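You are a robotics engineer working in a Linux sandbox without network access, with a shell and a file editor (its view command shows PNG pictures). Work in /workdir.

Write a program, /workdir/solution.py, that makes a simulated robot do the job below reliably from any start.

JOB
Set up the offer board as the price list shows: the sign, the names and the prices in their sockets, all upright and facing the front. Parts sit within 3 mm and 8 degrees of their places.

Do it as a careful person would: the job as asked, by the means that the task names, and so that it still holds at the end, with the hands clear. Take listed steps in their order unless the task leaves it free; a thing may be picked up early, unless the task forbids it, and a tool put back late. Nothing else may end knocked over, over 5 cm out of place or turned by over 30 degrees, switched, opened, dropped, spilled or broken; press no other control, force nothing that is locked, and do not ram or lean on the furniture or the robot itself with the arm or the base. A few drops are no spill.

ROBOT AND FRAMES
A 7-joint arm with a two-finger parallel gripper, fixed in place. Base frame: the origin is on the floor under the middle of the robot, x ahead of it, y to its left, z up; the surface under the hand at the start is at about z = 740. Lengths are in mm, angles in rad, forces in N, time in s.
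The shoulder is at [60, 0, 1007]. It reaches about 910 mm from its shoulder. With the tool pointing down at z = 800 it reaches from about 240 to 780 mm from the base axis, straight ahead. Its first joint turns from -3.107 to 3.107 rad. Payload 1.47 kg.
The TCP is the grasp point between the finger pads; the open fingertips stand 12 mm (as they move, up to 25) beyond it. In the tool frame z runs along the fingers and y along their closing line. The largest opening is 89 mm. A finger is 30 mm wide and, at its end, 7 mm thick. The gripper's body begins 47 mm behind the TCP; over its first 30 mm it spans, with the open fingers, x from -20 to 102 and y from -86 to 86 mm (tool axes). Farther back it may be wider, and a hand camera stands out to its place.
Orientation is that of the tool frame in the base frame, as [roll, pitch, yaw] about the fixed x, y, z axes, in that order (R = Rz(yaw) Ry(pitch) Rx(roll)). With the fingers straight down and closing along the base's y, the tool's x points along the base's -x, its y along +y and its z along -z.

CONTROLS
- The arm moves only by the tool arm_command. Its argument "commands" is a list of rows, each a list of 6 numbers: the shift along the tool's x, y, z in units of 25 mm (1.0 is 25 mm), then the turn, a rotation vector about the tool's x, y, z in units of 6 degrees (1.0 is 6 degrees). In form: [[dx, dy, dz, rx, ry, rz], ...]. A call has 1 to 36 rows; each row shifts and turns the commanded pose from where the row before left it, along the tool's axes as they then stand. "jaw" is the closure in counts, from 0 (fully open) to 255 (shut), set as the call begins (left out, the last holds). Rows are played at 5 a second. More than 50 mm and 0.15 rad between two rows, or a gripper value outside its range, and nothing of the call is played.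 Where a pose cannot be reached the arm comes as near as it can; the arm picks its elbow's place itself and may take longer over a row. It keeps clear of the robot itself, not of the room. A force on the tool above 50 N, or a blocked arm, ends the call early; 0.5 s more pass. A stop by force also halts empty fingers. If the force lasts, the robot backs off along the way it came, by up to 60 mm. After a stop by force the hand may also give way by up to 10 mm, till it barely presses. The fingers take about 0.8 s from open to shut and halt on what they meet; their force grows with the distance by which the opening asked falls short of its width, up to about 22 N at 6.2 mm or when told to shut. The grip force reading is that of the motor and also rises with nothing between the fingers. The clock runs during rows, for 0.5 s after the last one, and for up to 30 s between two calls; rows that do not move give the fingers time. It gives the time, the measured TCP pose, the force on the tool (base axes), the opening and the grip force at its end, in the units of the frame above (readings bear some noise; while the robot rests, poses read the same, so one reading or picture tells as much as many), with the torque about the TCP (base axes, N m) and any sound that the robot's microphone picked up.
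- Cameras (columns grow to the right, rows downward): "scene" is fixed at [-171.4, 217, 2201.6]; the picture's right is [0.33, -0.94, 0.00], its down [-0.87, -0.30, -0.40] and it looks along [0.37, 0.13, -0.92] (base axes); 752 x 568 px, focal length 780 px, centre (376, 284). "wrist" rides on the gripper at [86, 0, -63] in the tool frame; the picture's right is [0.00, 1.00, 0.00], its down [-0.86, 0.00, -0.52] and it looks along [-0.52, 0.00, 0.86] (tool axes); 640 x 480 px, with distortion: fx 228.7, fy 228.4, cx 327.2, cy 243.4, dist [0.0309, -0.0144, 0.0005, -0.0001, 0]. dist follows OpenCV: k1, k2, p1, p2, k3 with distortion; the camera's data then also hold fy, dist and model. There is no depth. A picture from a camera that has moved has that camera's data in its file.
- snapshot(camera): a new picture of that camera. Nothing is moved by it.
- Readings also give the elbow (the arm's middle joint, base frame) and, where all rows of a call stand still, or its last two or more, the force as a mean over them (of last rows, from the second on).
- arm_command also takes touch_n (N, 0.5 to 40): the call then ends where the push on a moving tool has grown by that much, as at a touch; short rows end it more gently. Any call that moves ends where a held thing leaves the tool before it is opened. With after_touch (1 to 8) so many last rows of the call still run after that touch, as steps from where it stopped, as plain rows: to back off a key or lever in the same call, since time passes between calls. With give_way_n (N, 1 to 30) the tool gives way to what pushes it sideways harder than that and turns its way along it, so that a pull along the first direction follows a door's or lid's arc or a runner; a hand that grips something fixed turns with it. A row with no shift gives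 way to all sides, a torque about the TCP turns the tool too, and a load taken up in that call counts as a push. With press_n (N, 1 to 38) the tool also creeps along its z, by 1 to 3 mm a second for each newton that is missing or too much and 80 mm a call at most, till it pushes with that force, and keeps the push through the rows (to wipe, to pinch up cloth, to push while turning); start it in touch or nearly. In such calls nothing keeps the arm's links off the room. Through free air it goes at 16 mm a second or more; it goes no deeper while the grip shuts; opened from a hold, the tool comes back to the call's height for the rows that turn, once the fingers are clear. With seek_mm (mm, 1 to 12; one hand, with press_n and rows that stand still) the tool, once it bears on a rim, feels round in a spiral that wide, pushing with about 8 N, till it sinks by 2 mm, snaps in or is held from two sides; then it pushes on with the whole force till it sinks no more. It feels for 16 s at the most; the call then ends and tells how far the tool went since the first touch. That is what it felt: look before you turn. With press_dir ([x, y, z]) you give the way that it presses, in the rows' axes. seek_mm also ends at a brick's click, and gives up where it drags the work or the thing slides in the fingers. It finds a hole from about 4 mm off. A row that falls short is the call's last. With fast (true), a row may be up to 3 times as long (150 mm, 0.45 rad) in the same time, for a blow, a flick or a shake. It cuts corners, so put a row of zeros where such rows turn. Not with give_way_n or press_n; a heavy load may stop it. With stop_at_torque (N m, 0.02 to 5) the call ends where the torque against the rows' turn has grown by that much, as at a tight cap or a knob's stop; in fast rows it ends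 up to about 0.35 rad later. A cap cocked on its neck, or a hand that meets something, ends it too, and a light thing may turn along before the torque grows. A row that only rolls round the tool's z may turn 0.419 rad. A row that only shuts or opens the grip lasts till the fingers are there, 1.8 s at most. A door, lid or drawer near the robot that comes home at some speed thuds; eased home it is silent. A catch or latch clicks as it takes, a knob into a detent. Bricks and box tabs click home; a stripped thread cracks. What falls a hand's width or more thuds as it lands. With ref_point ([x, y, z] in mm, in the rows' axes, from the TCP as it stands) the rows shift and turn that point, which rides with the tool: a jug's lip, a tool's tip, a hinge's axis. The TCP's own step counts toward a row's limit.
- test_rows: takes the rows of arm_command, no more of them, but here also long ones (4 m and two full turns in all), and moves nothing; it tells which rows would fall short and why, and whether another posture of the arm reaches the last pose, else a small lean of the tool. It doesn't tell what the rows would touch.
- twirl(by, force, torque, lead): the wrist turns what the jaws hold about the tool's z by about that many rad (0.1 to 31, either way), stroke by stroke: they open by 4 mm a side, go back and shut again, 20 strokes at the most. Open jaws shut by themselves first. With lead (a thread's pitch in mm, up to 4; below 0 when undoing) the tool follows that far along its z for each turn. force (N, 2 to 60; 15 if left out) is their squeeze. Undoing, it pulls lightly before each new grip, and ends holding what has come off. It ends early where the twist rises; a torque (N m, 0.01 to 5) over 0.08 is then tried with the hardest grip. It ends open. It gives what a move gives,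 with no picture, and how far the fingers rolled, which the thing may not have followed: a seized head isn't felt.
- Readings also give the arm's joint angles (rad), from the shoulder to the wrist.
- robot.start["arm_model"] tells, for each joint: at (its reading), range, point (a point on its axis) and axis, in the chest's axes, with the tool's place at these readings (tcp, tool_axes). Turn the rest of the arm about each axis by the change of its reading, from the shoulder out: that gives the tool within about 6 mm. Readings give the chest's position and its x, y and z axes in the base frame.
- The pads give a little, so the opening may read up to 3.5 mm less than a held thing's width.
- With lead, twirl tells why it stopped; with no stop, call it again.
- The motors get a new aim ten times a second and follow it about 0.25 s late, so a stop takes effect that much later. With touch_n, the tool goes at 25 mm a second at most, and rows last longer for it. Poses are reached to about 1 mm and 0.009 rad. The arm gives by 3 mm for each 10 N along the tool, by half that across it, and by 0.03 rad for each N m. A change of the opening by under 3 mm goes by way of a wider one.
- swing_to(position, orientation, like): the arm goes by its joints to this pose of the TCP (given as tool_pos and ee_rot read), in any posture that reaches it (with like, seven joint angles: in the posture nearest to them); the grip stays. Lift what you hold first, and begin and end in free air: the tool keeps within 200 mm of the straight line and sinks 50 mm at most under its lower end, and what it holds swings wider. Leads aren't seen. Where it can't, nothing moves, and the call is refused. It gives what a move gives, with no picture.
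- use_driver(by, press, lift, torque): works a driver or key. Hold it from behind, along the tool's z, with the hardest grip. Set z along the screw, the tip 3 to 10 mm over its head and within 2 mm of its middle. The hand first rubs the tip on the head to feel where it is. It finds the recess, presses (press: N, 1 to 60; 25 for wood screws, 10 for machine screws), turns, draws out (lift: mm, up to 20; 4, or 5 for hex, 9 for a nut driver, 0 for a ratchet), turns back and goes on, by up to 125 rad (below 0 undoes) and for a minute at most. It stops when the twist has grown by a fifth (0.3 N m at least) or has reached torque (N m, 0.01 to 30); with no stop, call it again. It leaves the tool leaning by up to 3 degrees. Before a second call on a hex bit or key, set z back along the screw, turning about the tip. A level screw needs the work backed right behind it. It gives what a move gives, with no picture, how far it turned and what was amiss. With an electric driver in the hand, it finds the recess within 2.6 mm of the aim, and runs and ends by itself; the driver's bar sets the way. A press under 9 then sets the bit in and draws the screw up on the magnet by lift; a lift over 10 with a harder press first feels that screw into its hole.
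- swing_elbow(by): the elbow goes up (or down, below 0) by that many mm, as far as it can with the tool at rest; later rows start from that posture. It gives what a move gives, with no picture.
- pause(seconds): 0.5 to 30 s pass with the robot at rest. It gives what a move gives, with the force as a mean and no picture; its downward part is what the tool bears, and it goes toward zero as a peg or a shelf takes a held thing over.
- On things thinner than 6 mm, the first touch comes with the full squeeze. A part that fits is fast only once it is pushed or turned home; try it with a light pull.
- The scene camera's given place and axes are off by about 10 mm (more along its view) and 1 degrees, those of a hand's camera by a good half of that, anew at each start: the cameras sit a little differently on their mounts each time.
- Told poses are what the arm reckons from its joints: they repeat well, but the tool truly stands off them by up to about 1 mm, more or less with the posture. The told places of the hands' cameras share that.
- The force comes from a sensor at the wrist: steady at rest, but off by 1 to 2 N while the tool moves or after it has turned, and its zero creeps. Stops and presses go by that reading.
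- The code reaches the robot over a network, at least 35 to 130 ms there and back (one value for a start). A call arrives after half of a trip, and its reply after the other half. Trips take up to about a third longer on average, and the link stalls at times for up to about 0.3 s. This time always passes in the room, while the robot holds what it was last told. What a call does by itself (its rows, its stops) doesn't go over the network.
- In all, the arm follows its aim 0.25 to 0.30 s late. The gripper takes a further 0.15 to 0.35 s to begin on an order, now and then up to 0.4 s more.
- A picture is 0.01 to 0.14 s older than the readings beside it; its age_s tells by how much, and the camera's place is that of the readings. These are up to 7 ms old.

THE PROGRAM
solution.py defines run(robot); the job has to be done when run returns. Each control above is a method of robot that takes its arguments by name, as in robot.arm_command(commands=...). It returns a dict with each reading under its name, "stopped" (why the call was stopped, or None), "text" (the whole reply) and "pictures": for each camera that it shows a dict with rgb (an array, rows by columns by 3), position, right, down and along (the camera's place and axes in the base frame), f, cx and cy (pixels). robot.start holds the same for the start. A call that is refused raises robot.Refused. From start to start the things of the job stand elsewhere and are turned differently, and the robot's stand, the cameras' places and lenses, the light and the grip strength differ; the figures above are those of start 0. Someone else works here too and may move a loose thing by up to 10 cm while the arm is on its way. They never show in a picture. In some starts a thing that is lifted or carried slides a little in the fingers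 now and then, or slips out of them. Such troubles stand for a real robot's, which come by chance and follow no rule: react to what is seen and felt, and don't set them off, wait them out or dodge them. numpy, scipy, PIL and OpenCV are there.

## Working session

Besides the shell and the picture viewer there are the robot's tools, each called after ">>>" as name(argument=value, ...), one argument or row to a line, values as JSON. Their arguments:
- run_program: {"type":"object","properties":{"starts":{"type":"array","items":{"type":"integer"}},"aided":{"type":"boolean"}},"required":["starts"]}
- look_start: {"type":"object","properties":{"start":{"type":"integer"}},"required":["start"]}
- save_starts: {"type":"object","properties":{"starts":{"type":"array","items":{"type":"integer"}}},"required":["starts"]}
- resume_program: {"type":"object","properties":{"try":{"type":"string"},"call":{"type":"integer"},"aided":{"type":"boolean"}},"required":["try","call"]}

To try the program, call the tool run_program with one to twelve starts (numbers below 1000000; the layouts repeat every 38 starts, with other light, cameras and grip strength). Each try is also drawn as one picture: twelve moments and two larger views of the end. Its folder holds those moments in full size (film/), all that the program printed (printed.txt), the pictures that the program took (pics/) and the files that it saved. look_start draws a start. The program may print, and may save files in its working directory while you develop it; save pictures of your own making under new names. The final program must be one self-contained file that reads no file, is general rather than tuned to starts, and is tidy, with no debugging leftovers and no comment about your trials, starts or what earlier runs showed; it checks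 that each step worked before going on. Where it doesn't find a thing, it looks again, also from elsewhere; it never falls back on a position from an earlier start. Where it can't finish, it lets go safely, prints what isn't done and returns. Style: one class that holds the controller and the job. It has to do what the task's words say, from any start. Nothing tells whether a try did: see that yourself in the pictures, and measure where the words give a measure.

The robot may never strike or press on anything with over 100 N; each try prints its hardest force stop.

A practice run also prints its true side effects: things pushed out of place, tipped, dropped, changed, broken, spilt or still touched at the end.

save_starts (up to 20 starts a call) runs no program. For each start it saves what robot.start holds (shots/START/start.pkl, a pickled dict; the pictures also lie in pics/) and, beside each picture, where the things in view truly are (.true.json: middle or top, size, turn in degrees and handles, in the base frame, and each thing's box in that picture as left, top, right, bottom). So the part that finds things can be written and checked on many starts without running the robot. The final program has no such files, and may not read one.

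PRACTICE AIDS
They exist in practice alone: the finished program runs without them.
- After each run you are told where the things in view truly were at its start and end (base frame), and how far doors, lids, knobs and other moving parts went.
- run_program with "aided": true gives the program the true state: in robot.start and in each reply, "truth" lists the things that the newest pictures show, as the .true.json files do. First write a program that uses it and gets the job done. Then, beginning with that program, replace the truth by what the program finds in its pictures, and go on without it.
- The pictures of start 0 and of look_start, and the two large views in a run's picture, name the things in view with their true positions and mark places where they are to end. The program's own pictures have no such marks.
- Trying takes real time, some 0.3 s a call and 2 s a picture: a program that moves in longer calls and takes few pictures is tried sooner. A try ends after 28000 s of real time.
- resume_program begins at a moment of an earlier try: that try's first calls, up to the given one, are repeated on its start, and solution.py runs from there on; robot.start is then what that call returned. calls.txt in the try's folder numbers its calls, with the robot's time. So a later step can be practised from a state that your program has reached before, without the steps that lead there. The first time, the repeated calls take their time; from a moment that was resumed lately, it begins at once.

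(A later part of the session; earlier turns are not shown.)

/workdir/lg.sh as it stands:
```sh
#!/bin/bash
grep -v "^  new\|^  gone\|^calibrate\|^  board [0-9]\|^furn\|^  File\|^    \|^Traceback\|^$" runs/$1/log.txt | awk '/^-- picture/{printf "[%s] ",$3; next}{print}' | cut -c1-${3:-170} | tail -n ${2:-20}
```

>>> run_program(
  starts=[19,57,6,13,14,22,3,25,37,33],
  aided=true,
)

```text
start 19: the program ran to its end; ended at 708 s after 370 calls; force stops 0; side effects: none; picture: runs/019_start19/film.png
truly, at the start (base frame, mm): offer board middle [471.0, 515.0, 798.0], turned -141.0 degrees; offer sign middle [264.0, 716.0, 772.0], turned -45.0 degrees; soy sauce name block middle [86.0, 495.0, 758.0], turned 150.0 degrees; number seven block middle [680.0, 15.0, 758.0], turned 159.0 degrees; number nine block middle [414.0, 327.0, 758.0], turned 148.0 degrees; number five block middle [426.0, 149.0, 758.0], turned -25.0 degrees; oyster sauce name block middle [100.0, 740.0, 749.0], turned 45.0 degrees; number five block middle [629.0, 296.0, 762.0], turned 89.0 degrees; number eight block middle [391.0, 269.0, 758.0], turned -176.0 degrees; number zero block middle [354.0, 299.0, 758.0], turned -100.0 degrees; sugar name block middle [293.0, 790.0, 758.0], turned -32.0 degrees; number three block middle [742.0, 25.0, 758.0], turned 0.0 degrees; number six block middle [542.0, 46.0, 758.0], turned 9.0 degrees; number zero block middle [658.0, 149.0, 762.0], turned 108.0 degrees; number two block middle [516.0, 198.0, 762.0], turned -65.0 degrees; number one block middle [605.0, 202.0, 762.0], turned -45.0 degrees
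truly, at the end (base frame, mm): offer board middle [471.0, 515.0, 798.0], turned -141.0 degrees; offer sign middle [525.0, 448.0, 874.0], turned -141.0 degrees; soy sauce name block middle [550.0, 535.0, 831.0], turned -141.0 degrees; number seven block middle [484.0, 481.0, 831.0], turned -141.0 degrees; number nine block middle [443.0, 448.0, 831.0], turned -141.0 degrees; number five block middle [412.0, 422.0, 831.0], turned -140.0 degrees; oyster sauce name block middle [514.0, 580.0, 799.0], turned -141.0 degrees; number five block middle [447.0, 525.0, 799.0], turned -140.0 degrees; number eight block middle [407.0, 493.0, 799.0], turned -140.0 degrees; number zero block middle [376.0, 467.0, 799.0], turned -140.0 degrees; sugar name block middle [476.0, 624.0, 767.0], turned -141.0 degrees; number three block middle [411.0, 570.0, 767.0], turned -141.0 degrees; number six block middle [370.0, 536.0, 767.0], turned -141.0 degrees; number zero block middle [339.0, 512.0, 767.0], turned -141.0 degrees; name tray middle [187.0, 640.0, 746.0], turned -45.0 degrees; vinegar name block middle [129.0, 624.0, 762.0], turned -51.0 degrees
The offer board is set up.
cpu 65 s, robot 708 s, 67 pictures

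start 57: the program ran to its end; ended at 789 s after 404 calls; force stops 0; side effects: none; picture: runs/019_start57/film.png
truly, at the start (base frame, mm): offer board middle [471.0, 515.0, 798.0], turned -141.0 degrees; offer sign middle [264.0, 716.0, 772.0], turned -45.0 degrees; soy sauce name block middle [86.0, 495.0, 758.0], turned 150.0 degrees; number seven block middle [680.0, 15.0, 758.0], turned 159.0 degrees; number nine block middle [414.0, 327.0, 758.0], turned 148.0 degrees; number five block middle [426.0, 149.0, 758.0], turned -25.0 degrees; oyster sauce name block middle [100.0, 740.0, 749.0], turned 45.0 degrees; number five block middle [629.0, 296.0, 762.0], turned 89.0 degrees; number eight block middle [391.0, 269.0, 758.0], turned -176.0 degrees; number zero block middle [354.0, 299.0, 758.0], turned -100.0 degrees; sugar name block middle [293.0, 790.0, 758.0], turned -32.0 degrees; number three block middle [742.0, 25.0, 758.0], turned 0.0 degrees; number six block middle [542.0, 46.0, 758.0], turned 9.0 degrees; number zero block middle [658.0, 149.0, 762.0], turned 108.0 degrees; vinegar name block middle [129.0, 624.0, 762.0], turned -51.0 degrees; name tray middle [187.0, 640.0, 746.0], turned -45.0 degrees
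truly, at the end (base frame, mm): offer board middle [471.0, 515.0, 798.0], turned -141.0 degrees; offer sign middle [526.0, 447.0, 874.0], turned -141.0 degrees; soy sauce name block middle [550.0, 534.0, 831.0], turned -141.0 degrees; number seven block middle [484.0, 480.0, 831.0], turned -141.0 degrees; number nine block middle [443.0, 448.0, 831.0], turned -141.0 degrees; number five block middle [413.0, 422.0, 831.0], turned -141.0 degrees; oyster sauce name block middle [513.0, 579.0, 799.0], turned -141.0 degrees; number five block middle [447.0, 524.0, 799.0], turned -141.0 degrees; number eight block middle [407.0, 491.0, 799.0], turned -141.0 degrees; number zero block middle [339.0, 511.0, 767.0], turned -141.0 degrees; sugar name block middle [476.0, 624.0, 767.0], turned -140.0 degrees; number three block middle [410.0, 570.0, 767.0], turned -141.0 degrees; number six block middle [371.0, 537.0, 767.0], turned -141.0 degrees; number zero block middle [376.0, 466.0, 799.0], turned -141.0 degrees; name tray middle [187.0, 640.0, 746.0], turned -45.0 degrees; vinegar name block middle [129.0, 624.0, 762.0], turned -51.0 degrees
'OYSTER SAUCE': the fingers met something on the way to the part
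The offer board is set up.
cpu 63 s, robot 789 s, 76 pictures

start 6: the program ran to its end; ended at 680 s after 378 calls; force stops 0; side effects: none; picture: runs/019_start6/film.png
truly, at the start (base frame, mm): offer board middle [458.0, 109.0, 798.0], turned -93.0 degrees; offer sign middle [546.0, 390.0, 772.0], turned -93.0 degrees; soy sauce name block middle [650.0, 121.0, 758.0], turned -1.0 degrees; number seven block middle [304.0, -40.0, 758.0], turned -18.0 degrees; number nine block middle [513.0, -248.0, 762.0], turned -90.0 degrees; number five block middle [614.0, -44.0, 758.0], turned -81.0 degrees; oyster sauce name block middle [639.0, 371.0, 758.0], turned -76.0 degrees; number five block middle [511.0, -360.0, 758.0], turned -88.0 degrees; number eight block middle [771.0, 40.0, 758.0], turned 17.0 degrees; number zero block middle [302.0, 29.0, 758.0], turned -34.0 degrees; sugar name block middle [260.0, 322.0, 749.0], turned 97.0 degrees; number three block middle [287.0, -253.0, 758.0], turned 102.0 degrees; number six block middle [484.0, -457.0, 758.0], turned -151.0 degrees; number zero block middle [459.0, -186.0, 762.0], turned 78.0 degrees; number two block middle [355.0, -175.0, 762.0], turned -110.0 degrees
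truly, at the end (base frame, mm): offer board middle [458.0, 109.0, 798.0], turned -93.0 degrees; offer sign middle [546.0, 105.0, 874.0], turned -93.0 degrees; soy sauce name block middle [498.0, 182.0, 831.0], turned -93.0 degrees; number seven block middle [493.0, 96.0, 831.0], turned -93.0 degrees; number nine block middle [489.0, 44.0, 831.0], turned -93.0 degrees; number five block middle [434.0, 98.0, 799.0], turned -93.0 degrees; oyster sauce name block middle [440.0, 184.0, 799.0], turned -94.0 degrees; number five block middle [488.0, 4.0, 831.0], turned -93.0 degrees; number eight block middle [432.0, 46.0, 799.0], turned -93.0 degrees; number zero block middle [371.0, 11.0, 767.0], turned -93.0 degrees; sugar name block middle [381.0, 188.0, 767.0], turned -93.0 degrees; number three block middle [377.0, 102.0, 767.0], turned -93.0 degrees; number six block middle [374.0, 51.0, 767.0], turned -93.0 degrees; number zero block middle [430.0, 7.0, 799.0], turned -93.0 degrees; name tray middle [438.0, 395.0, 746.0], turned -93.0 degrees; vinegar name block middle [386.0, 428.0, 762.0], turned -99.0 degrees
The offer board is set up.
cpu 43 s, robot 680 s, 74 pictures

start 13: the program ran to its end; ended at 592 s after 333 calls; force stops 0; side effects: none; picture: runs/019_start13/film.png
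truly, at the start (base frame, mm): offer board middle [389.0, 434.0, 798.0], turned -43.0 degrees; offer sign middle [228.0, 681.0, 772.0], turned -45.0 degrees; soy sauce name block middle [156.0, 654.0, 762.0], turned -24.0 degrees; number seven block middle [479.0, 33.0, 758.0], turned -85.0 degrees; number nine block middle [616.0, -53.0, 758.0], turned 155.0 degrees; number five block middle [324.0, 187.0, 758.0], turned -163.0 degrees; oyster sauce name block middle [57.0, 442.0, 749.0], turned 110.0 degrees; number five block middle [258.0, 358.0, 758.0], turned -111.0 degrees; number eight block middle [448.0, 97.0, 758.0], turned -171.0 degrees; number zero block middle [577.0, 105.0, 762.0], turned 66.0 degrees; sugar name block middle [182.0, 403.0, 758.0], turned 148.0 degrees; number three block middle [677.0, 403.0, 758.0], turned -63.0 degrees; number six block middle [335.0, 288.0, 758.0], turned 119.0 degrees; number zero block middle [695.0, 108.0, 758.0], turned 164.0 degrees; number two block middle [481.0, 163.0, 762.0], turned -65.0 degrees; number one block middle [569.0, 166.0, 762.0], turned -45.0 degrees
truly, at the end (base frame, mm): offer board middle [389.0, 434.0, 798.0], turned -43.0 degrees; offer sign middle [450.0, 497.0, 874.0], turned -43.0 degrees; soy sauce name block middle [359.0, 510.0, 831.0], turned -43.0 degrees; number seven block middle [421.0, 451.0, 831.0], turned -44.0 degrees; number nine block middle [460.0, 416.0, 831.0], turned -44.0 degrees; number five block middle [488.0, 388.0, 831.0], turned -43.0 degrees; oyster sauce name block middle [320.0, 468.0, 799.0], turned -43.0 degrees; number five block middle [382.0, 409.0, 799.0], turned -44.0 degrees; number eight block middle [420.0, 373.0, 799.0], turned -44.0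 degrees; number zero block middle [408.0, 303.0, 767.0], turned -43.0 degrees; sugar name block middle [280.0, 425.0, 767.0], turned -43.0 degrees; number three block middle [342.0, 367.0, 767.0], turned -44.0 degrees; number six block middle [379.0, 331.0, 767.0], turned -44.0 degrees; number zero block middle [449.0, 345.0, 799.0], turned -43.0 degrees; name tray middle [152.0, 605.0, 746.0], turned -45.0 degrees; vinegar name block middle [93.0, 588.0, 762.0], turned -51.0 degrees
The offer board is set up.
cpu 34 s, robot 592 s, 63 pictures

start 14: the program ran to its end; ended at 642 s after 354 calls; force stops 0; side effects: none; picture: runs/019_start14/film.png
truly, at the start (base frame, mm): offer board middle [334.0, 420.0, 798.0], turned -46.0 degrees; offer sign middle [193.0, 646.0, 772.0], turned -45.0 degrees; soy sauce name block middle [142.0, 350.0, 758.0], turned -163.0 degrees; number seven block middle [260.0, 212.0, 758.0], turned 133.0 degrees; number nine block middle [585.0, 288.0, 758.0], turned -169.0 degrees; number five block middle [535.0, 45.0, 762.0], turned 37.0 degrees; oyster sauce name block middle [231.0, 280.0, 758.0], turned 21.0 degrees; number five block middle [633.0, 17.0, 758.0], turned 61.0 degrees; number eight block middle [571.0, 83.0, 762.0], turned -94.0 degrees; number zero block middle [359.0, 214.0, 749.0], turned -135.0 degrees; sugar name block middle [88.0, 655.0, 762.0], turned -131.0 degrees; number three block middle [386.0, 70.0, 758.0], turned 172.0 degrees; number six block middle [487.0, -6.0, 758.0], turned 141.0 degrees; number zero block middle [524.0, -84.0, 758.0], turned -106.0 degrees; number two block middle [445.0, 127.0, 762.0], turned -65.0 degrees; number one block middle [534.0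, 131.0, 762.0], turned -45.0 degrees
truly, at the end (base frame, mm): offer board middle [334.0, 420.0, 798.0], turned -46.0 degrees; offer sign middle [395.0, 481.0, 874.0], turned -46.0 degrees; soy sauce name block middle [307.0, 496.0, 831.0], turned -46.0 degrees; number seven block middle [367.0, 436.0, 831.0], turned -46.0 degrees; number nine block middle [403.0, 398.0, 831.0], turned -45.0 degrees; number five block middle [325.0, 395.0, 799.0], turned -45.0 degrees; oyster sauce name block middle [265.0, 457.0, 799.0], turned -46.0 degrees; number five block middle [431.0, 370.0, 831.0], turned -45.0 degrees; number eight block middle [361.0, 358.0, 799.0], turned -46.0 degrees; number zero block middle [348.0, 289.0, 767.0], turned -46.0 degrees; sugar name block middle [224.0, 416.0, 767.0], turned -46.0 degrees; number three block middle [284.0, 354.0, 767.0], turned -45.0 degrees; number six block middle [320.0, 317.0, 767.0], turned -46.0 degrees; number zero block middle [390.0, 329.0, 799.0], turned -45.0 degrees; name tray middle [117.0, 569.0, 746.0], turned -45.0 degrees; vinegar name block middle [58.0, 553.0, 762.0], turned -51.0 degrees
The offer board is set up.
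cpu 37 s, robot 642 s, 66 pictures

start 22: the program ran to its end; ended at 866 s after 475 calls; force stops 0; side effects: none; picture: runs/019_start22/film.png
truly, at the start (base frame, mm): offer board middle [436.0, 359.0, 798.0], turned -49.0 degrees; offer sign middle [289.0, 621.0, 772.0], turned -43.0 degrees; soy sauce name block middle [237.0, 522.0, 762.0], turned -40.0 degrees; number seven block middle [679.0, 414.0, 758.0], turned 74.0 degrees; number nine block middle [748.0, 355.0, 758.0], turned 154.0 degrees; number five block middle [682.0, 287.0, 758.0], turned 81.0 degrees; oyster sauce name block middle [204.0, 331.0, 758.0], turned 171.0 degrees; number five block middle [610.0, 300.0, 749.0], turned -179.0 degrees; number eight block middle [396.0, 107.0, 758.0], turned -113.0 degrees; number zero block middle [440.0, 123.0, 749.0], turned -65.0 degrees; sugar name block middle [278.0, 559.0, 762.0], turned -60.0 degrees; number three block middle [670.0, 67.0, 762.0], turned 71.0 degrees; number six block middle [283.0, 291.0, 758.0], turned -174.0 degrees; number zero block middle [689.0, -145.0, 758.0], turned 6.0 degrees; number two block middle [552.0, 92.0, 762.0], turned -65.0 degrees; number one block middle [640.0, 95.0, 762.0], turned -45.0 degrees
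truly, at the end (base frame, mm): offer board middle [436.0, 359.0, 798.0], turned -49.0 degrees; offer sign middle [502.0, 416.0, 874.0], turned -49.0 degrees; soy sauce name block middle [414.0, 438.0, 831.0], turned -49.0 degrees; number seven block middle [470.0, 373.0, 831.0], turned -49.0 degrees; number nine block middle [504.0, 334.0, 831.0], turned -49.0 degrees; number five block middle [426.0, 334.0, 799.0], turned -49.0 degrees; oyster sauce name block middle [369.0, 400.0, 799.0], turned -49.0 degrees; number five block middle [530.0, 303.0, 831.0], turned -49.0 degrees; number eight block middle [461.0, 295.0, 799.0], turned -49.0 degrees; number zero block middle [486.0, 266.0, 799.0], turned -49.0 degrees; sugar name block middle [326.0, 361.0, 767.0], turned -49.0 degrees; number three block middle [382.0, 297.0, 767.0], turned -49.0 degrees; number six block middle [417.0, 258.0, 767.0], turned -49.0 degrees; number zero block middle [442.0, 228.0, 767.0], turned -49.0 degrees; number two block middle [552.0, 92.0, 762.0], turned -65.0 degrees; number tray middle [619.0, 117.0, 746.0], turned -45.0 degrees
'7': the part slipped out of the fingers
The offer board is set up.
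cpu 51 s, robot 866 s, 87 pictures

start 3: the program ran to its end; ended at 518 s after 292 calls; force stops 0; side effects: none; picture: runs/019_start3/film.png
truly, at the start (base frame, mm): offer board middle [414.0, 400.0, 798.0], turned -45.0 degrees; offer sign middle [220.0, 619.0, 772.0], turned 103.0 degrees; soy sauce name block middle [226.0, 348.0, 758.0], turned -106.0 degrees; number seven block middle [446.0, 567.0, 758.0], turned 63.0 degrees; number nine block middle [322.0, 210.0, 758.0], turned 159.0 degrees; number five block middle [594.0, 16.0, 762.0], turned -41.0 degrees; oyster sauce name block middle [69.0, 432.0, 758.0], turned -72.0 degrees; number five block middle [237.0, 270.0, 758.0], turned -47.0 degrees; number eight block middle [603.0, 360.0, 758.0], turned 137.0 degrees; number zero block middle [479.0, 38.0, 758.0], turned -87.0 degrees; sugar name block middle [313.0, 696.0, 758.0], turned 126.0 degrees; number three block middle [292.0, 253.0, 758.0], turned 8.0 degrees; number six block middle [342.0, 287.0, 758.0], turned -29.0 degrees; number zero block middle [393.0, 145.0, 758.0], turned 9.0 degrees; number two block middle [516.0, 127.0, 762.0], turned -65.0 degrees; number tray middle [583.0, 152.0, 746.0], turned -45.0 degrees
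truly, at the end (base frame, mm): offer board middle [414.0, 400.0, 798.0], turned -45.0 degrees; offer sign middle [475.0, 460.0, 874.0], turned -45.0 degrees; soy sauce name block middle [386.0, 476.0, 831.0], turned -45.0 degrees; number seven block middle [447.0, 415.0, 831.0], turned -45.0 degrees; number nine block middle [484.0, 379.0, 831.0], turned -45.0 degrees; number five block middle [513.0, 351.0, 831.0], turned -45.0 degrees; oyster sauce name block middle [345.0, 435.0, 799.0], turned -45.0 degrees; number five block middle [406.0, 375.0, 799.0], turned -45.0 degrees; number eight block middle [442.0, 337.0, 799.0], turned -45.0 degrees; number zero block middle [470.0, 310.0, 799.0], turned -45.0 degrees; sugar name block middle [304.0, 394.0, 767.0], turned -45.0 degrees; number three block middle [365.0, 333.0, 767.0], turned -45.0 degrees; number six block middle [402.0, 297.0, 767.0], turned -45.0 degrees; number zero block middle [431.0, 269.0, 767.0], turned -45.0 degrees; number two block middle [516.0, 127.0, 762.0], turned -65.0 degrees; number tray middle [583.0, 152.0, 746.0], turned -45.0 degrees
The offer board is set up.
cpu 29 s, robot 518 s, 57 pictures

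start 25: the program ran to its end; ended at 576 s after 303 calls; force stops 0; side effects: none; picture: runs/019_start25/film.png
truly, at the start (base frame, mm): offer board middle [366.0, 371.0, 798.0], turned -43.0 degrees; offer sign middle [228.0, 610.0, 772.0], turned -45.0 degrees; soy sauce name block middle [191.0, 472.0, 762.0], turned -113.0 degrees; number seven block middle [463.0, -16.0, 758.0], turned -61.0 degrees; number nine block middle [592.0, 131.0, 762.0], turned -171.0 degrees; number five block middle [725.0, -81.0, 758.0], turned -145.0 degrees; oyster sauce name block middle [189.0, 303.0, 758.0], turned 164.0 degrees; number five block middle [245.0, 198.0, 758.0], turned 136.0 degrees; number eight block middle [318.0, 88.0, 758.0], turned 143.0 degrees; number zero block middle [740.0, -23.0, 758.0], turned 77.0 degrees; sugar name block middle [121.0, 592.0, 762.0], turned -136.0 degrees; number three block middle [643.0, -108.0, 758.0], turned -166.0 degrees; number six block middle [324.0, 160.0, 758.0], turned 150.0 degrees; number zero block middle [390.0, 71.0, 758.0], turned -110.0 degrees; number two block middle [481.0, 92.0, 762.0], turned -65.0 degrees; number one block middle [569.0, 95.0, 762.0], turned -45.0 degrees
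truly, at the end (base frame, mm): offer board middle [366.0, 371.0, 798.0], turned -43.0 degrees; offer sign middle [425.0, 434.0, 874.0], turned -44.0 degrees; soy sauce name block middle [336.0, 446.0, 831.0], turned -43.0 degrees; number seven block middle [398.0, 388.0, 831.0], turned -43.0 degrees; number nine block middle [436.0, 352.0, 831.0], turned -44.0 degrees; number five block middle [465.0, 325.0, 831.0], turned -43.0 degrees; oyster sauce name block middle [296.0, 405.0, 799.0], turned -43.0 degrees; number five block middle [358.0, 346.0, 799.0], turned -43.0 degrees; number eight block middle [396.0, 310.0, 799.0], turned -43.0 degrees; number zero block middle [425.0, 283.0, 799.0], turned -43.0 degrees; sugar name block middle [256.0, 363.0, 767.0], turned -43.0 degrees; number three block middle [319.0, 304.0, 767.0], turned -43.0 degrees; number six block middle [356.0, 268.0, 767.0], turned -43.0 degrees; number zero block middle [385.0, 241.0, 767.0], turned -43.0 degrees; name tray middle [152.0, 534.0, 746.0], turned -45.0 degrees; vinegar name block middle [93.0, 517.0, 762.0], turned -51.0 degrees
The offer board is set up.
cpu 30 s, robot 576 s, 57 pictures

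start 37: the program ran to its end; ended at 648 s after 367 calls; force stops 0; side effects: none; picture: runs/019_start37/film.png
truly, at the start (base frame, mm): offer board middle [471.0, 427.0, 798.0], turned -44.0 degrees; offer sign middle [289.0, 677.0, 772.0], turned -42.0 degrees; soy sauce name block middle [355.0, 765.0, 758.0], turned 118.0 degrees; number seven block middle [277.0, 330.0, 758.0], turned -179.0 degrees; number nine block middle [743.0, -48.0, 758.0], turned 105.0 degrees; number five block middle [837.0, 79.0, 758.0], turned -30.0 degrees; oyster sauce name block middle [112.0, 560.0, 762.0], turned -52.0 degrees; number five block middle [466.0, 117.0, 758.0], turned 82.0 degrees; number eight block middle [703.0, 334.0, 758.0], turned -98.0 degrees; number zero block middle [353.0, 252.0, 758.0], turned 76.0 degrees; sugar name block middle [186.0, 630.0, 762.0], turned -43.0 degrees; number three block middle [790.0, 7.0, 758.0], turned 69.0 degrees; number six block middle [404.0, 263.0, 758.0], turned -47.0 degrees; number zero block middle [531.0, 58.0, 758.0], turned -10.0 degrees; name tray middle [216.0, 597.0, 746.0], turned -42.0 degrees; vinegar name block middle [158.0, 578.0, 762.0], turned -48.0 degrees
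truly, at the end (base frame, mm): offer board middle [471.0, 427.0, 798.0], turned -44.0 degrees; offer sign middle [531.0, 491.0, 874.0], turned -44.0 degrees; soy sauce name block middle [441.0, 504.0, 831.0], turned -44.0 degrees; number seven block middle [503.0, 445.0, 831.0], turned -44.0 degrees; number nine block middle [541.0, 409.0, 831.0], turned -44.0 degrees; number five block middle [570.0, 380.0, 831.0], turned -44.0 degrees; oyster sauce name block middle [401.0, 462.0, 799.0], turned -44.0 degrees; number five block middle [463.0, 402.0, 799.0], turned -44.0 degrees; number eight block middle [501.0, 367.0, 799.0], turned -44.0 degrees; number zero block middle [530.0, 339.0, 799.0], turned -44.0 degrees; sugar name block middle [361.0, 420.0, 767.0], turned -44.0 degrees; number three block middle [423.0, 361.0, 767.0], turned -44.0 degrees; number six block middle [461.0, 325.0, 767.0], turned -44.0 degrees; number zero block middle [489.0, 297.0, 767.0], turned -44.0 degrees; number two block middle [552.0, 163.0, 762.0], turned -65.0 degrees; number tray middle [619.0, 187.0, 746.0], turned -45.0 degrees
'0': the part slipped out of the fingers
'0': the part slipped out of the fingers
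The offer board is set up.
cpu 36 s, robot 648 s, 65 pictures

start 33: the program ran to its end; ended at 602 s after 324 calls; force stops 0; side effects: none; picture: runs/019_start33/film.png
truly, at the start (base frame, mm): offer board middle [345.0, 469.0, 798.0], turned -47.0 degrees; offer sign middle [193.0, 716.0, 772.0], turned -45.0 degrees; soy sauce name block middle [139.0, 428.0, 758.0], turned 177.0 degrees; number seven block middle [581.0, 276.0, 762.0], turned -19.0 degrees; number nine block middle [489.0, 343.0, 762.0], turned -98.0 degrees; number five block middle [609.0, 40.0, 758.0], turned 41.0 degrees; oyster sauce name block middle [299.0, 733.0, 758.0], turned -40.0 degrees; number five block middle [564.0, 21.0, 758.0], turned 22.0 degrees; number eight block middle [294.0, 264.0, 758.0], turned 55.0 degrees; number zero block middle [355.0, 174.0, 758.0], turned -88.0 degrees; sugar name block middle [133.0, 699.0, 762.0], turned -48.0 degrees; number three block middle [494.0, 606.0, 758.0], turned 128.0 degrees; number six block middle [243.0, 334.0, 758.0], turned 67.0 degrees; number zero block middle [663.0, 105.0, 758.0], turned -169.0 degrees; vinegar name block middle [58.0, 624.0, 762.0], turned -51.0 degrees; name tray middle [117.0, 640.0, 746.0], turned -45.0 degrees
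truly, at the end (base frame, mm): offer board middle [345.0, 470.0, 798.0], turned -47.0 degrees; offer sign middle [410.0, 529.0, 874.0], turned -48.0 degrees; soy sauce name block middle [321.0, 547.0, 831.0], turned -48.0 degrees; number seven block middle [380.0, 485.0, 831.0], turned -48.0 degrees; number nine block middle [415.0, 447.0, 831.0], turned -47.0 degrees; number five block middle [441.0, 417.0, 831.0], turned -47.0 degrees; oyster sauce name block middle [278.0, 509.0, 799.0], turned -47.0 degrees; number five block middle [337.0, 445.0, 799.0], turned -47.0 degrees; number eight block middle [371.0, 407.0, 799.0], turned -48.0 degrees; number zero block middle [355.0, 338.0, 767.0], turned -48.0 degrees; sugar name block middle [236.0, 469.0, 767.0], turned -48.0 degrees; number three block middle [294.0, 406.0, 767.0], turned -48.0 degrees; number six block middle [329.0, 368.0, 767.0], turned -48.0 degrees; number zero block middle [399.0, 377.0, 799.0], turned -48.0 degrees; name tray middle [117.0, 640.0, 746.0], turned -45.0 degrees; vinegar name block middle [58.0, 624.0, 762.0], turned -51.0 degrees
The offer board is set up.
cpu 42 s, robot 602 s, 64 pictures
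```

```bash
cd /workdir && cat chk.py && python chk.py 019 && ./lg.sh 019_start22 200 | cut -c1-170 | grep -v "^  board" | head -150
```

```text
"""final state per run folder, from the newest truth of every thing (aided runs)"""
import sys,glob,pickle,numpy as np
for run in sorted(glob.glob('/workdir/runs/%s_start*'%sys.argv[1])):
    st,calls=pickle.load(open(run+'/calls.pkl','rb')); last={}
    T=[r['truth'] for n,k,r in calls if n=='snapshot' and r.get('truth')]
    bad=[]
    for t in T[-1]+T[-2]:
        if ('block' in t['name'] or 'sign' in t['name']) and t.get('tilt',0)>2: bad.append((t['name'],t['tilt']))
    log=open(run+'/log.txt').read()
    print(run.split('/')[-1],'tilted',bad,{k:log.count(k) for k in ('MISHAP','probed','UNTANGLE','LOOSEN','PUSH','pinpoint','examine','UNSEEN','STOPPED','SHORT','SOUND','move [')})
019_start13 tilted [] {'MISHAP': 0, 'probed': 4, 'UNTANGLE': 0, 'LOOSEN': 0, 'PUSH': 0, 'pinpoint': 0, 'examine': 4, 'UNSEEN': 0, 'STOPPED': 0, 'SHORT': 0, 'SOUND': 0, 'move [': 14}
019_start14 tilted [] {'MISHAP': 0, 'probed': 2, 'UNTANGLE': 0, 'LOOSEN': 0, 'PUSH': 0, 'pinpoint': 1, 'examine': 4, 'UNSEEN': 0, 'STOPPED': 0, 'SHORT': 0, 'SOUND': 0, 'move [': 15}
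019_start19 tilted [] {'MISHAP': 0, 'probed': 3, 'UNTANGLE': 0, 'LOOSEN': 0, 'PUSH': 0, 'pinpoint': 0, 'examine': 5, 'UNSEEN': 0, 'STOPPED': 0, 'SHORT': 0, 'SOUND': 0, 'move [': 16}
019_start22 tilted [] {'MISHAP': 1, 'probed': 4, 'UNTANGLE': 0, 'LOOSEN': 0, 'PUSH': 0, 'pinpoint': 0, 'examine': 16, 'UNSEEN': 0, 'STOPPED': 1, 'SHORT': 0, 'SOUND': 1, 'move [': 20}
019_start25 tilted [] {'MISHAP': 0, 'probed': 0, 'UNTANGLE': 0, 'LOOSEN': 0, 'PUSH': 0, 'pinpoint': 0, 'examine': 4, 'UNSEEN': 0, 'STOPPED': 0, 'SHORT': 0, 'SOUND': 0, 'move [': 13}
019_start3 tilted [] {'MISHAP': 0, 'probed': 0, 'UNTANGLE': 0, 'LOOSEN': 0, 'PUSH': 0, 'pinpoint': 0, 'examine': 3, 'UNSEEN': 0, 'STOPPED': 0, 'SHORT': 0, 'SOUND': 0, 'move [': 13}
019_start33 tilted [] {'MISHAP': 0, 'probed': 2, 'UNTANGLE': 0, 'LOOSEN': 0, 'PUSH': 0, 'pinpoint': 0, 'examine': 4, 'UNSEEN': 0, 'STOPPED': 0, 'SHORT': 0, 'SOUND': 0, 'move [': 14}
019_start37 tilted [] {'MISHAP': 2, 'probed': 7, 'UNTANGLE': 1, 'LOOSEN': 0, 'PUSH': 0, 'pinpoint': 0, 'examine': 3, 'UNSEEN': 0, 'STOPPED': 2, 'SHORT': 0, 'SOUND': 1, 'move [': 16}
019_start57 tilted [] {'MISHAP': 1, 'probed': 2, 'UNTANGLE': 0, 'LOOSEN': 0, 'PUSH': 0, 'pinpoint': 2, 'examine': 7, 'UNSEEN': 0, 'STOPPED': 0, 'SHORT': 0, 'SOUND': 0, 'move [': 17}
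019_start6 tilted [] {'MISHAP': 0, 'probed': 5, 'UNTANGLE': 0, 'LOOSEN': 0, 'PUSH': 0, 'pinpoint': 2, 'examine': 6, 'UNSEEN': 0, 'STOPPED': 0, 'SHORT': 0, 'SOUND': 0, 'move [': 15}
[1] [2] [3] [4] [5] [6] [7] [8] [9] [10] [11] examine name [204 332 758|yaw 171 up -0.00 -0.00 1.00] 1
[12] serve 0 SUGAR [278 559 762|yaw -60 up -0.00 0.00 1.00]
[13] move [279 559 784|yaw -60 up 0.00 0.00 -1.00] open 36 to 0  grip [ 0.  0. 22.]
picked 18.0 18.0
[14]   hold 0.9 [-0.1 -0.5  5.2] 0.1
  line up [ -0.3  -0.9 143.5  -0.1  -0.1  -0.2]
  lowered 6.5 [ 0.1 -0.3]
[15]   hold 0.94 [-0.1 -0.1  0.1] 0.1
  probed 1.7 0.0 0.5
[16]   shows SUGAR 0.98 42
examine digit [440 123 749|yaw -64 up 0.00 1.00 0.00] 1
[17] examine digit [670 67 762|yaw 70 up -0.00 -0.00 1.00] 1
[18] serve 1 3 [670 67 762|yaw 71 up -0.00 -0.00 1.00]
[19] move [666 58 784|yaw 70 up -0.00 0.00 -1.00] open 26 to 1  grip [-10.   0.  22.]
picked 18.0 18.0
[20]   hold 0.85 [-0.1 -0.4 -1.4] 0.1
  line up [ -0.3  -1.8 151.7  -0.1   0.3   0.4]
  lowered 1.4 [ 0.7 -0.4]
[21]   shows 3 0.95 34
serve 2 6 [283 291 758|yaw -173 up 0.00 0.00 1.00]
[22] move [282 292 780|yaw 6 up -0.00 0.00 -1.00] open 36 to 2  grip [-0.  0. 22.]
picked 18.0 18.0
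[23]   hold 0.94 [ 1.1 -0.2 -0.8] 1.2
  line up [ -0.7   0.3 149.4  -0.1  -0.9  -0.2]
  lowered 0.2 [-0.8  0.3]
[24]   shows 6 0.99 32
serve 3 0 [688 -145 758|yaw 5 up -0.00 -0.00 1.00]
[25] move [689 -145 780|yaw -173 up 0.00 -0.00 -1.00] open 36 to 3  grip [-0.  0. 22.]
picked 18.0 18.0
[26]   hold 0.94 [ 0.4 -0.2 -0.8] 0.1
  line up [ -0.8   0.5 149.8   0.3  -0.2  -0.1]
  lowered 5.9 [-0.1  0.3]
[27]   hold 0.8 [ 0.3 -0.  -0.1] 0.3
  probed 1.7 0.0 7.3
  probed -1.7 0.0 0.7
[28]   shows 0 0.99 30
serve 4 OYSTER SAUCE [204 331 758|yaw 171 up 0.00 0.00 1.00]
[29] move [204 331 780|yaw 171 up -0.00 -0.00 -1.00] open 36 to 4  grip [ 0.  0. 22.]
picked 18.0 18.0
[30]   hold 0.91 [ 0.6 -0.5 -0.7] 0.1
  line up [ -0.4   1.2 117.8   0.2   0.1   0.1]
  lowered 0.8 [ 0.1 -0.7]
[31]   shows OYSTER SAUCE 1.0 40
serve 5 5 [682 287 758|yaw 83 up -0.00 -0.00 1.00]
[32] move [682 287 780|yaw -99 up 0.00 0.00 -1.00] open 36 to 5  grip [-0.  0. 22.]
picked 18.0 18.0
[33]   hold 0.88 [ 0.1 -0.3 -1.6] 0.4
  line up [  0.9  -0.7 118.6   0.1  -0.   -0. ]
  lowered -0.1 [-0.5  0.4]
[34]   shows 5 0.97 32
serve 6 8 [396 107 758|yaw -113 up 0.00 -0.00 1.00]
[35] move [394 105 780|yaw 67 up -0.00 0.00 -1.00] open 36 to 6  grip [ 2.  0. 22.]
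picked 18.0 18.0
[36]   hold 0.94 [ 1.1 -0.1 -0.9] 0.8
  line up [ -0.5  -0.6 111.7   0.2  -0.9  -0.2]
  lowered 0.6 [-0.4  0.4]
[37]   shows 8 1.0 32
examine digit [610 299 749|yaw -178 up 0.00 1.00 -0.00] 1
[38] examine digit [609 300 749|yaw -179 up -0.00 1.00 -0.00] 2
[39] examine digit [440 123 749|yaw -66 up 0.00 1.00 0.00] 2
[40] examine digit [440 123 749|yaw -65 up 0.00 1.00 -0.00] 3
[41] serve 7 0 [440 123 749|yaw -65 up 0.00 1.00 -0.00]
[42] move [440 123 770|yaw 24 up -0.00 0.00 -1.00] open 44 to None [596 195 753|yaw 20 up 0.00 1.00 0.00] grip [ 0.  20.9 -0. ]
picked 26.0 26.0
[43]   hold 0.97 [ 1.  -0.4 -0.5] 0.7
  lowered 1.0 [-0.6  0.5]
serve 7 0 [596 195 754|yaw 20 up 0.00 1.00 -0.00]
[44] move [602 181 778|yaw -70 up -0.50 0.00 -0.87] open 44 to None [596 195 762|yaw 110 up 0.00 0.00 1.00] grip [ 0.  25.4 14.4]
picked 26.0 26.0
[45]   hold 0.88 [ 0.9 -0.4 -1.7] 0.4
  lowered 1.3 [ 1.3 -0.7]
serve 7 0 [596 196 763|yaw 110 up -0.00 -0.00 1.00]
[46] move [596 196 784|yaw 110 up -0.00 -0.00 -1.00] open 36 to 7  grip [ 0.  0. 22.]
picked 18.0 18.0
[47]   hold 0.79 [-0.7 -0.2 -1.4] 0.6
  line up [  0.8  -1.2 117.5   0.1  -0.7  -0.5]
  lowered 8.1 [-1.4 -0.1]
[48]   hold 0.87 [-1.  -0.1  0.6] 0.4
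  probed 0.0 0.0 0.4
[49]   shows 0 0.99 32
serve 8 SOY SAUCE [238 522 762|yaw -40 up -0.00 0.00 1.00]
[50] move [238 522 784|yaw -40 up -0.00 -0.00 -1.00] open 36 to 8  grip [ 0.  0. 22.]
picked 18.0 18.0
[51]   hold 0.94 [-0.8 -0.6 -0.6] 0.4
  line up [ 0.2 -0.  85.5 -0.   0.1  0.1]
  lowered 0.3 [ 0.4 -0.3]
[52]   shows SOY SAUCE 0.97 42
serve 9 7 [678 415 758|yaw 74 up -0.00 -0.00 1.00]
[53] move [679 412 780|yaw -107 up -0.17 -0.00 -0.98] open 36 to 9  grip [-2.6  0.  21.8]
picked 18.0 18.0
STOPPED arm_command stopped in row 27: the held thing left the tool; the commanded pose is now the measured one
SOUND ['heard: thud']
MISHAP the part slipped out of the fingers [552 404 940|yaw 45 up 0.03 0.06 -1.00] 
[54] examine digit [610 299 749|yaw -179 up -0.00 1.00 -0.00] 3
[55] examine digit [610 299 749|yaw -179 up -0.00 1.00 -0.00] 4
[56] examine digit [755 474 758|yaw -160 up 0.00 -0.00 1.00] 1
[57] examine digit [754 473 758|yaw 21 up 0.00 0.00 -1.00] 2
[58] serve 9 7 [754 473 758|yaw 20 up -0.00 0.00 -1.00]
[59] move [734 466 777|yaw -160 up -0.64 -0.00 -0.77] open 36 to None [596 195 757|yaw 65 up -1.00 0.00 0.00] grip [-19.6   0.  -18.5]
picked 18.0 18.0
[60]   hold 0.86 [ 1.2 -0.2 -0.3] 0.1
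  lowered 0.8 [ 0.9 -0.6]
serve 9 7 [595 196 758|yaw 65 up -1.00 -0.00 0.00]
[61] move [601 210 780|yaw 64 up -0.50 0.00 -0.87] open 36 to None [596 195 762|yaw 20 up 0.00 0.00 1.00] grip [-23.    0.   14.5]
picked 18.0 18.0
[62]   hold 0.9 [-0.4 -0.7 -0.2] 0.3
  lowered 0.7 [ 1. -0.]
serve 9 7 [596 195 763|yaw 20 up 0.00 0.00 1.00]
[63] move [597 196 784|yaw 21 up -0.00 0.00 -1.00] open 36 to 9  grip [ 0.  0. 22.]
picked 18.0 18.0
[64]   hold 0.78 [-1.1 -0.2 -0. ] 0.1
  line up [ 0.8  0.8 83.2 -0.1 -0.2 -0. ]
  lowered 0.1 [-0.4  0.1]
[65]   shows 7 0.98 32
serve 10 9 [747 355 758|yaw 154 up -0.00 -0.00 1.00]
[66] move [740 359 782|yaw -26 up 0.50 -0.00 -0.87] open 36 to 10  grip [ 7.5  0.  24. ]
picked 18.0 18.0
[67]   hold 0.98 [ 3.  -0.1 -1. ] 0.1
  line up [-43.6  -0.9  70.6   0.1   0.2  -0.3]
  lowered 0.4 [ 0.4 -0. ]
[68]   shows 9 0.94 32
examine digit [609 300 749|yaw -179 up 0.00 1.00 -0.00] 5
[69] examine digit [609 300 749|yaw -179 up 0.00 1.00 -0.00] 6
[70] serve 11 None [609 300 749|yaw -179 up 0.00 1.00 -0.00]
[71] move [610 280 772|yaw -89 up -0.34 0.00 -0.94] open 44 to None [554 161 753|yaw 63 up 0.00 1.00 0.00] grip [  0.   23.  -20.1]
picked 26.0 26.0
[72]   hold 0.93 [ 1.2 -0.  -0.2] 0.3
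  lowered 0.2 [-0.2 -0. ]
examine digit [555 161 753|yaw 63 up 0.00 1.00 0.00] 1
[73] examine digit [554 162 753|yaw 62 up -0.00 1.00 -0.00] 2
[74] examine digit [554 162 753|yaw 63 up -0.00 1.00 -0.00] 3
[75] serve 11 5 [554 162 753|yaw 63 up -0.00 1.00 -0.00]
[76] move [567 155 778|yaw -28 up -0.50 0.00 -0.87] open 44 to None [596 195 762|yaw 110 up 0.00 0.00 1.00] grip [ 0.  25.4 14.4]
picked 26.0 26.0
[77]   hold 0.82 [ 1.6 -0.5 -1.4] 0.1
  lowered 1.6 [1.3 0.3]
serve 11 5 [596 195 764|yaw 110 up 0.00 -0.00 1.00]
[78] move [597 195 784|yaw -71 up 0.00 0.00 -1.00] open 36 to 11  grip [-0.  0. 22.]
picked 18.0 18.0
[79]   hold 0.9 [ 0.8 -0.1 -0. ] 0.6
  line up [-0.3 -0.6 87.1 -0.2 -0.6 -0.3]
  lowered 0.4 [-0.3  0.4]
[80]   shows 5 0.9 30
serve 12 SPECIAL OFFER [290 622 772|yaw -43 up -0.00 -0.00 1.00]
[81] move [289 621 787|yaw 137 up 0.00 -0.00 -1.00] open 32 to 12  grip [-0.  0. 15.]
picked 14.0 14.0
[82]   hold 0.96 [ 0.6 -0.3 -1.1] 0.5
[83]   line up [ 0.3  1.1 76.4 -0.2  0.1  0.1]
  lowered 0.0 [-0.4  0.5]
[84]   shows SPECIAL OFFER 0.98 48
```

```bash
cd /workdir && ./lg.sh 019_start57 300 | cut -c1-170 | grep -v "^  board" | awk '/serve 4/{f=1} /serve 5/{f=0} f'; echo ======; ./lg.sh 019_start37 300 | cut -c1-170 | grep -v "^  board" | grep -B6 -A14 MISHAP | head -70
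```

```text
serve 4 OYSTER SAUCE [100 739 750|yaw 44 up -0.00 -1.00 0.00]
[37] move [94 733 773|yaw -135 up -0.64 0.00 -0.77] open 44 to None [224 414 785|yaw 68 up -1.00 0.00 0.00] grip [ -9.2 -23.4   0. ]
MISHAP the fingers met something on the way to the part [76 714 837|yaw -135 up -0.64 -0.01 -0.77] 
[38] serve 4 OYSTER SAUCE [37 728 750|yaw 44 up -0.00 -1.00 0.00]
[39] move [28 719 769|yaw 44 up 0.94 -0.00 -0.34] open 54 to None [224 414 785|yaw 68 up -1.00 0.00 0.00] grip [-13.4 -19.4   0. ]
picked 36.1 36.0
[40]   hold 0.66 [ 0.6 -0.1 -0.1] 0.3
  lowered 0.8 [ 0.5 -0.1]
serve 4 OYSTER SAUCE [225 413 785|yaw 69 up -1.00 -0.00 0.00]
[41] move [227 424 799|yaw 68 up -0.34 0.00 -0.94] open 36 to None [224 414 759|yaw 113 up 0.00 0.00 1.00] grip [-14.1   0.   12.1]
picked 17.9 18.0
[42]   hold 0.78 [-0.3 -0.7  0.4] 0.2
  lowered -0.8 [-0.5  0.3]
serve 4 OYSTER SAUCE [224 415 758|yaw 114 up 0.00 0.00 1.00]
[43] move [223 417 785|yaw 113 up -0.17 0.00 -0.98] open 36 to 4  grip [ 2.6  0.  25.8]
picked 17.9 18.0
[44]   hold 0.95 [ 1.6 -0.5 -0.9] 0.7
  line up [ 19.6   1.5 114.7  -0.   -0.5  -0.4]
  lowered 1.2 [-0.4  0. ]
[45]   shows OYSTER SAUCE 0.98 42
======
[21]   shows 6 0.97 33
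serve 3 0 [354 253 759|yaw 76 up -0.00 0.00 1.00]
[22] move [353 253 781|yaw -105 up -0.00 -0.00 -1.00] open 36 to 3  grip [-0.  0. 22.]
picked 18.0 18.0
STOPPED arm_command stopped in row 19: the held thing left the tool; the commanded pose is now the measured one
SOUND ['heard: thud']
MISHAP the part slipped out of the fingers [404 271 899|yaw -20 up 0.02 0.01 -1.00] 
[23] serve 3 0 [392 267 759|yaw 135 up -0.00 0.00 1.00]
[24] move [392 266 781|yaw -46 up -0.00 0.00 -1.00] open 36 to 3  grip [-0.  0. 22.]
picked 18.0 18.0
STOPPED arm_command stopped in row 3: the held thing left the tool; the commanded pose is now the measured one
MISHAP the part slipped out of the fingers [395 269 829|yaw -46 up -0.00 -0.01 -1.00] 
[25] serve 3 0 [531 60 759|yaw -9 up 0.00 -0.00 1.00]
[26] move [531 59 781|yaw -11 up -0.00 0.00 -1.00] open 36 to 3  grip [ 0.  0. 22.]
picked 18.0 18.0
[27]   hold 0.77 [-0.5 -0.3 -0.3] 0.6
  line up [  1.1   0.2 149.9   0.1  -0.6  -0.2]
  lowered 6.0 [-0.6 -0.2]
[28]   hold 0.82 [-0.4 -0.1 -0.2] 0.3
  probed 1.7 0.0 5.9
  probed -1.7 0.0 6.5
  probed 0.0 1.7 7.0
  probed 0.0 -1.7 0.3
[29]   shows 0 0.99 32
serve 4 OYSTER SAUCE [113 561 763|yaw -52 up 0.00 -0.00 1.00]
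[30] move [113 561 785|yaw -53 up 0.00 0.00 -1.00] open 36 to 4  grip [ 0.  0. 22.]
```

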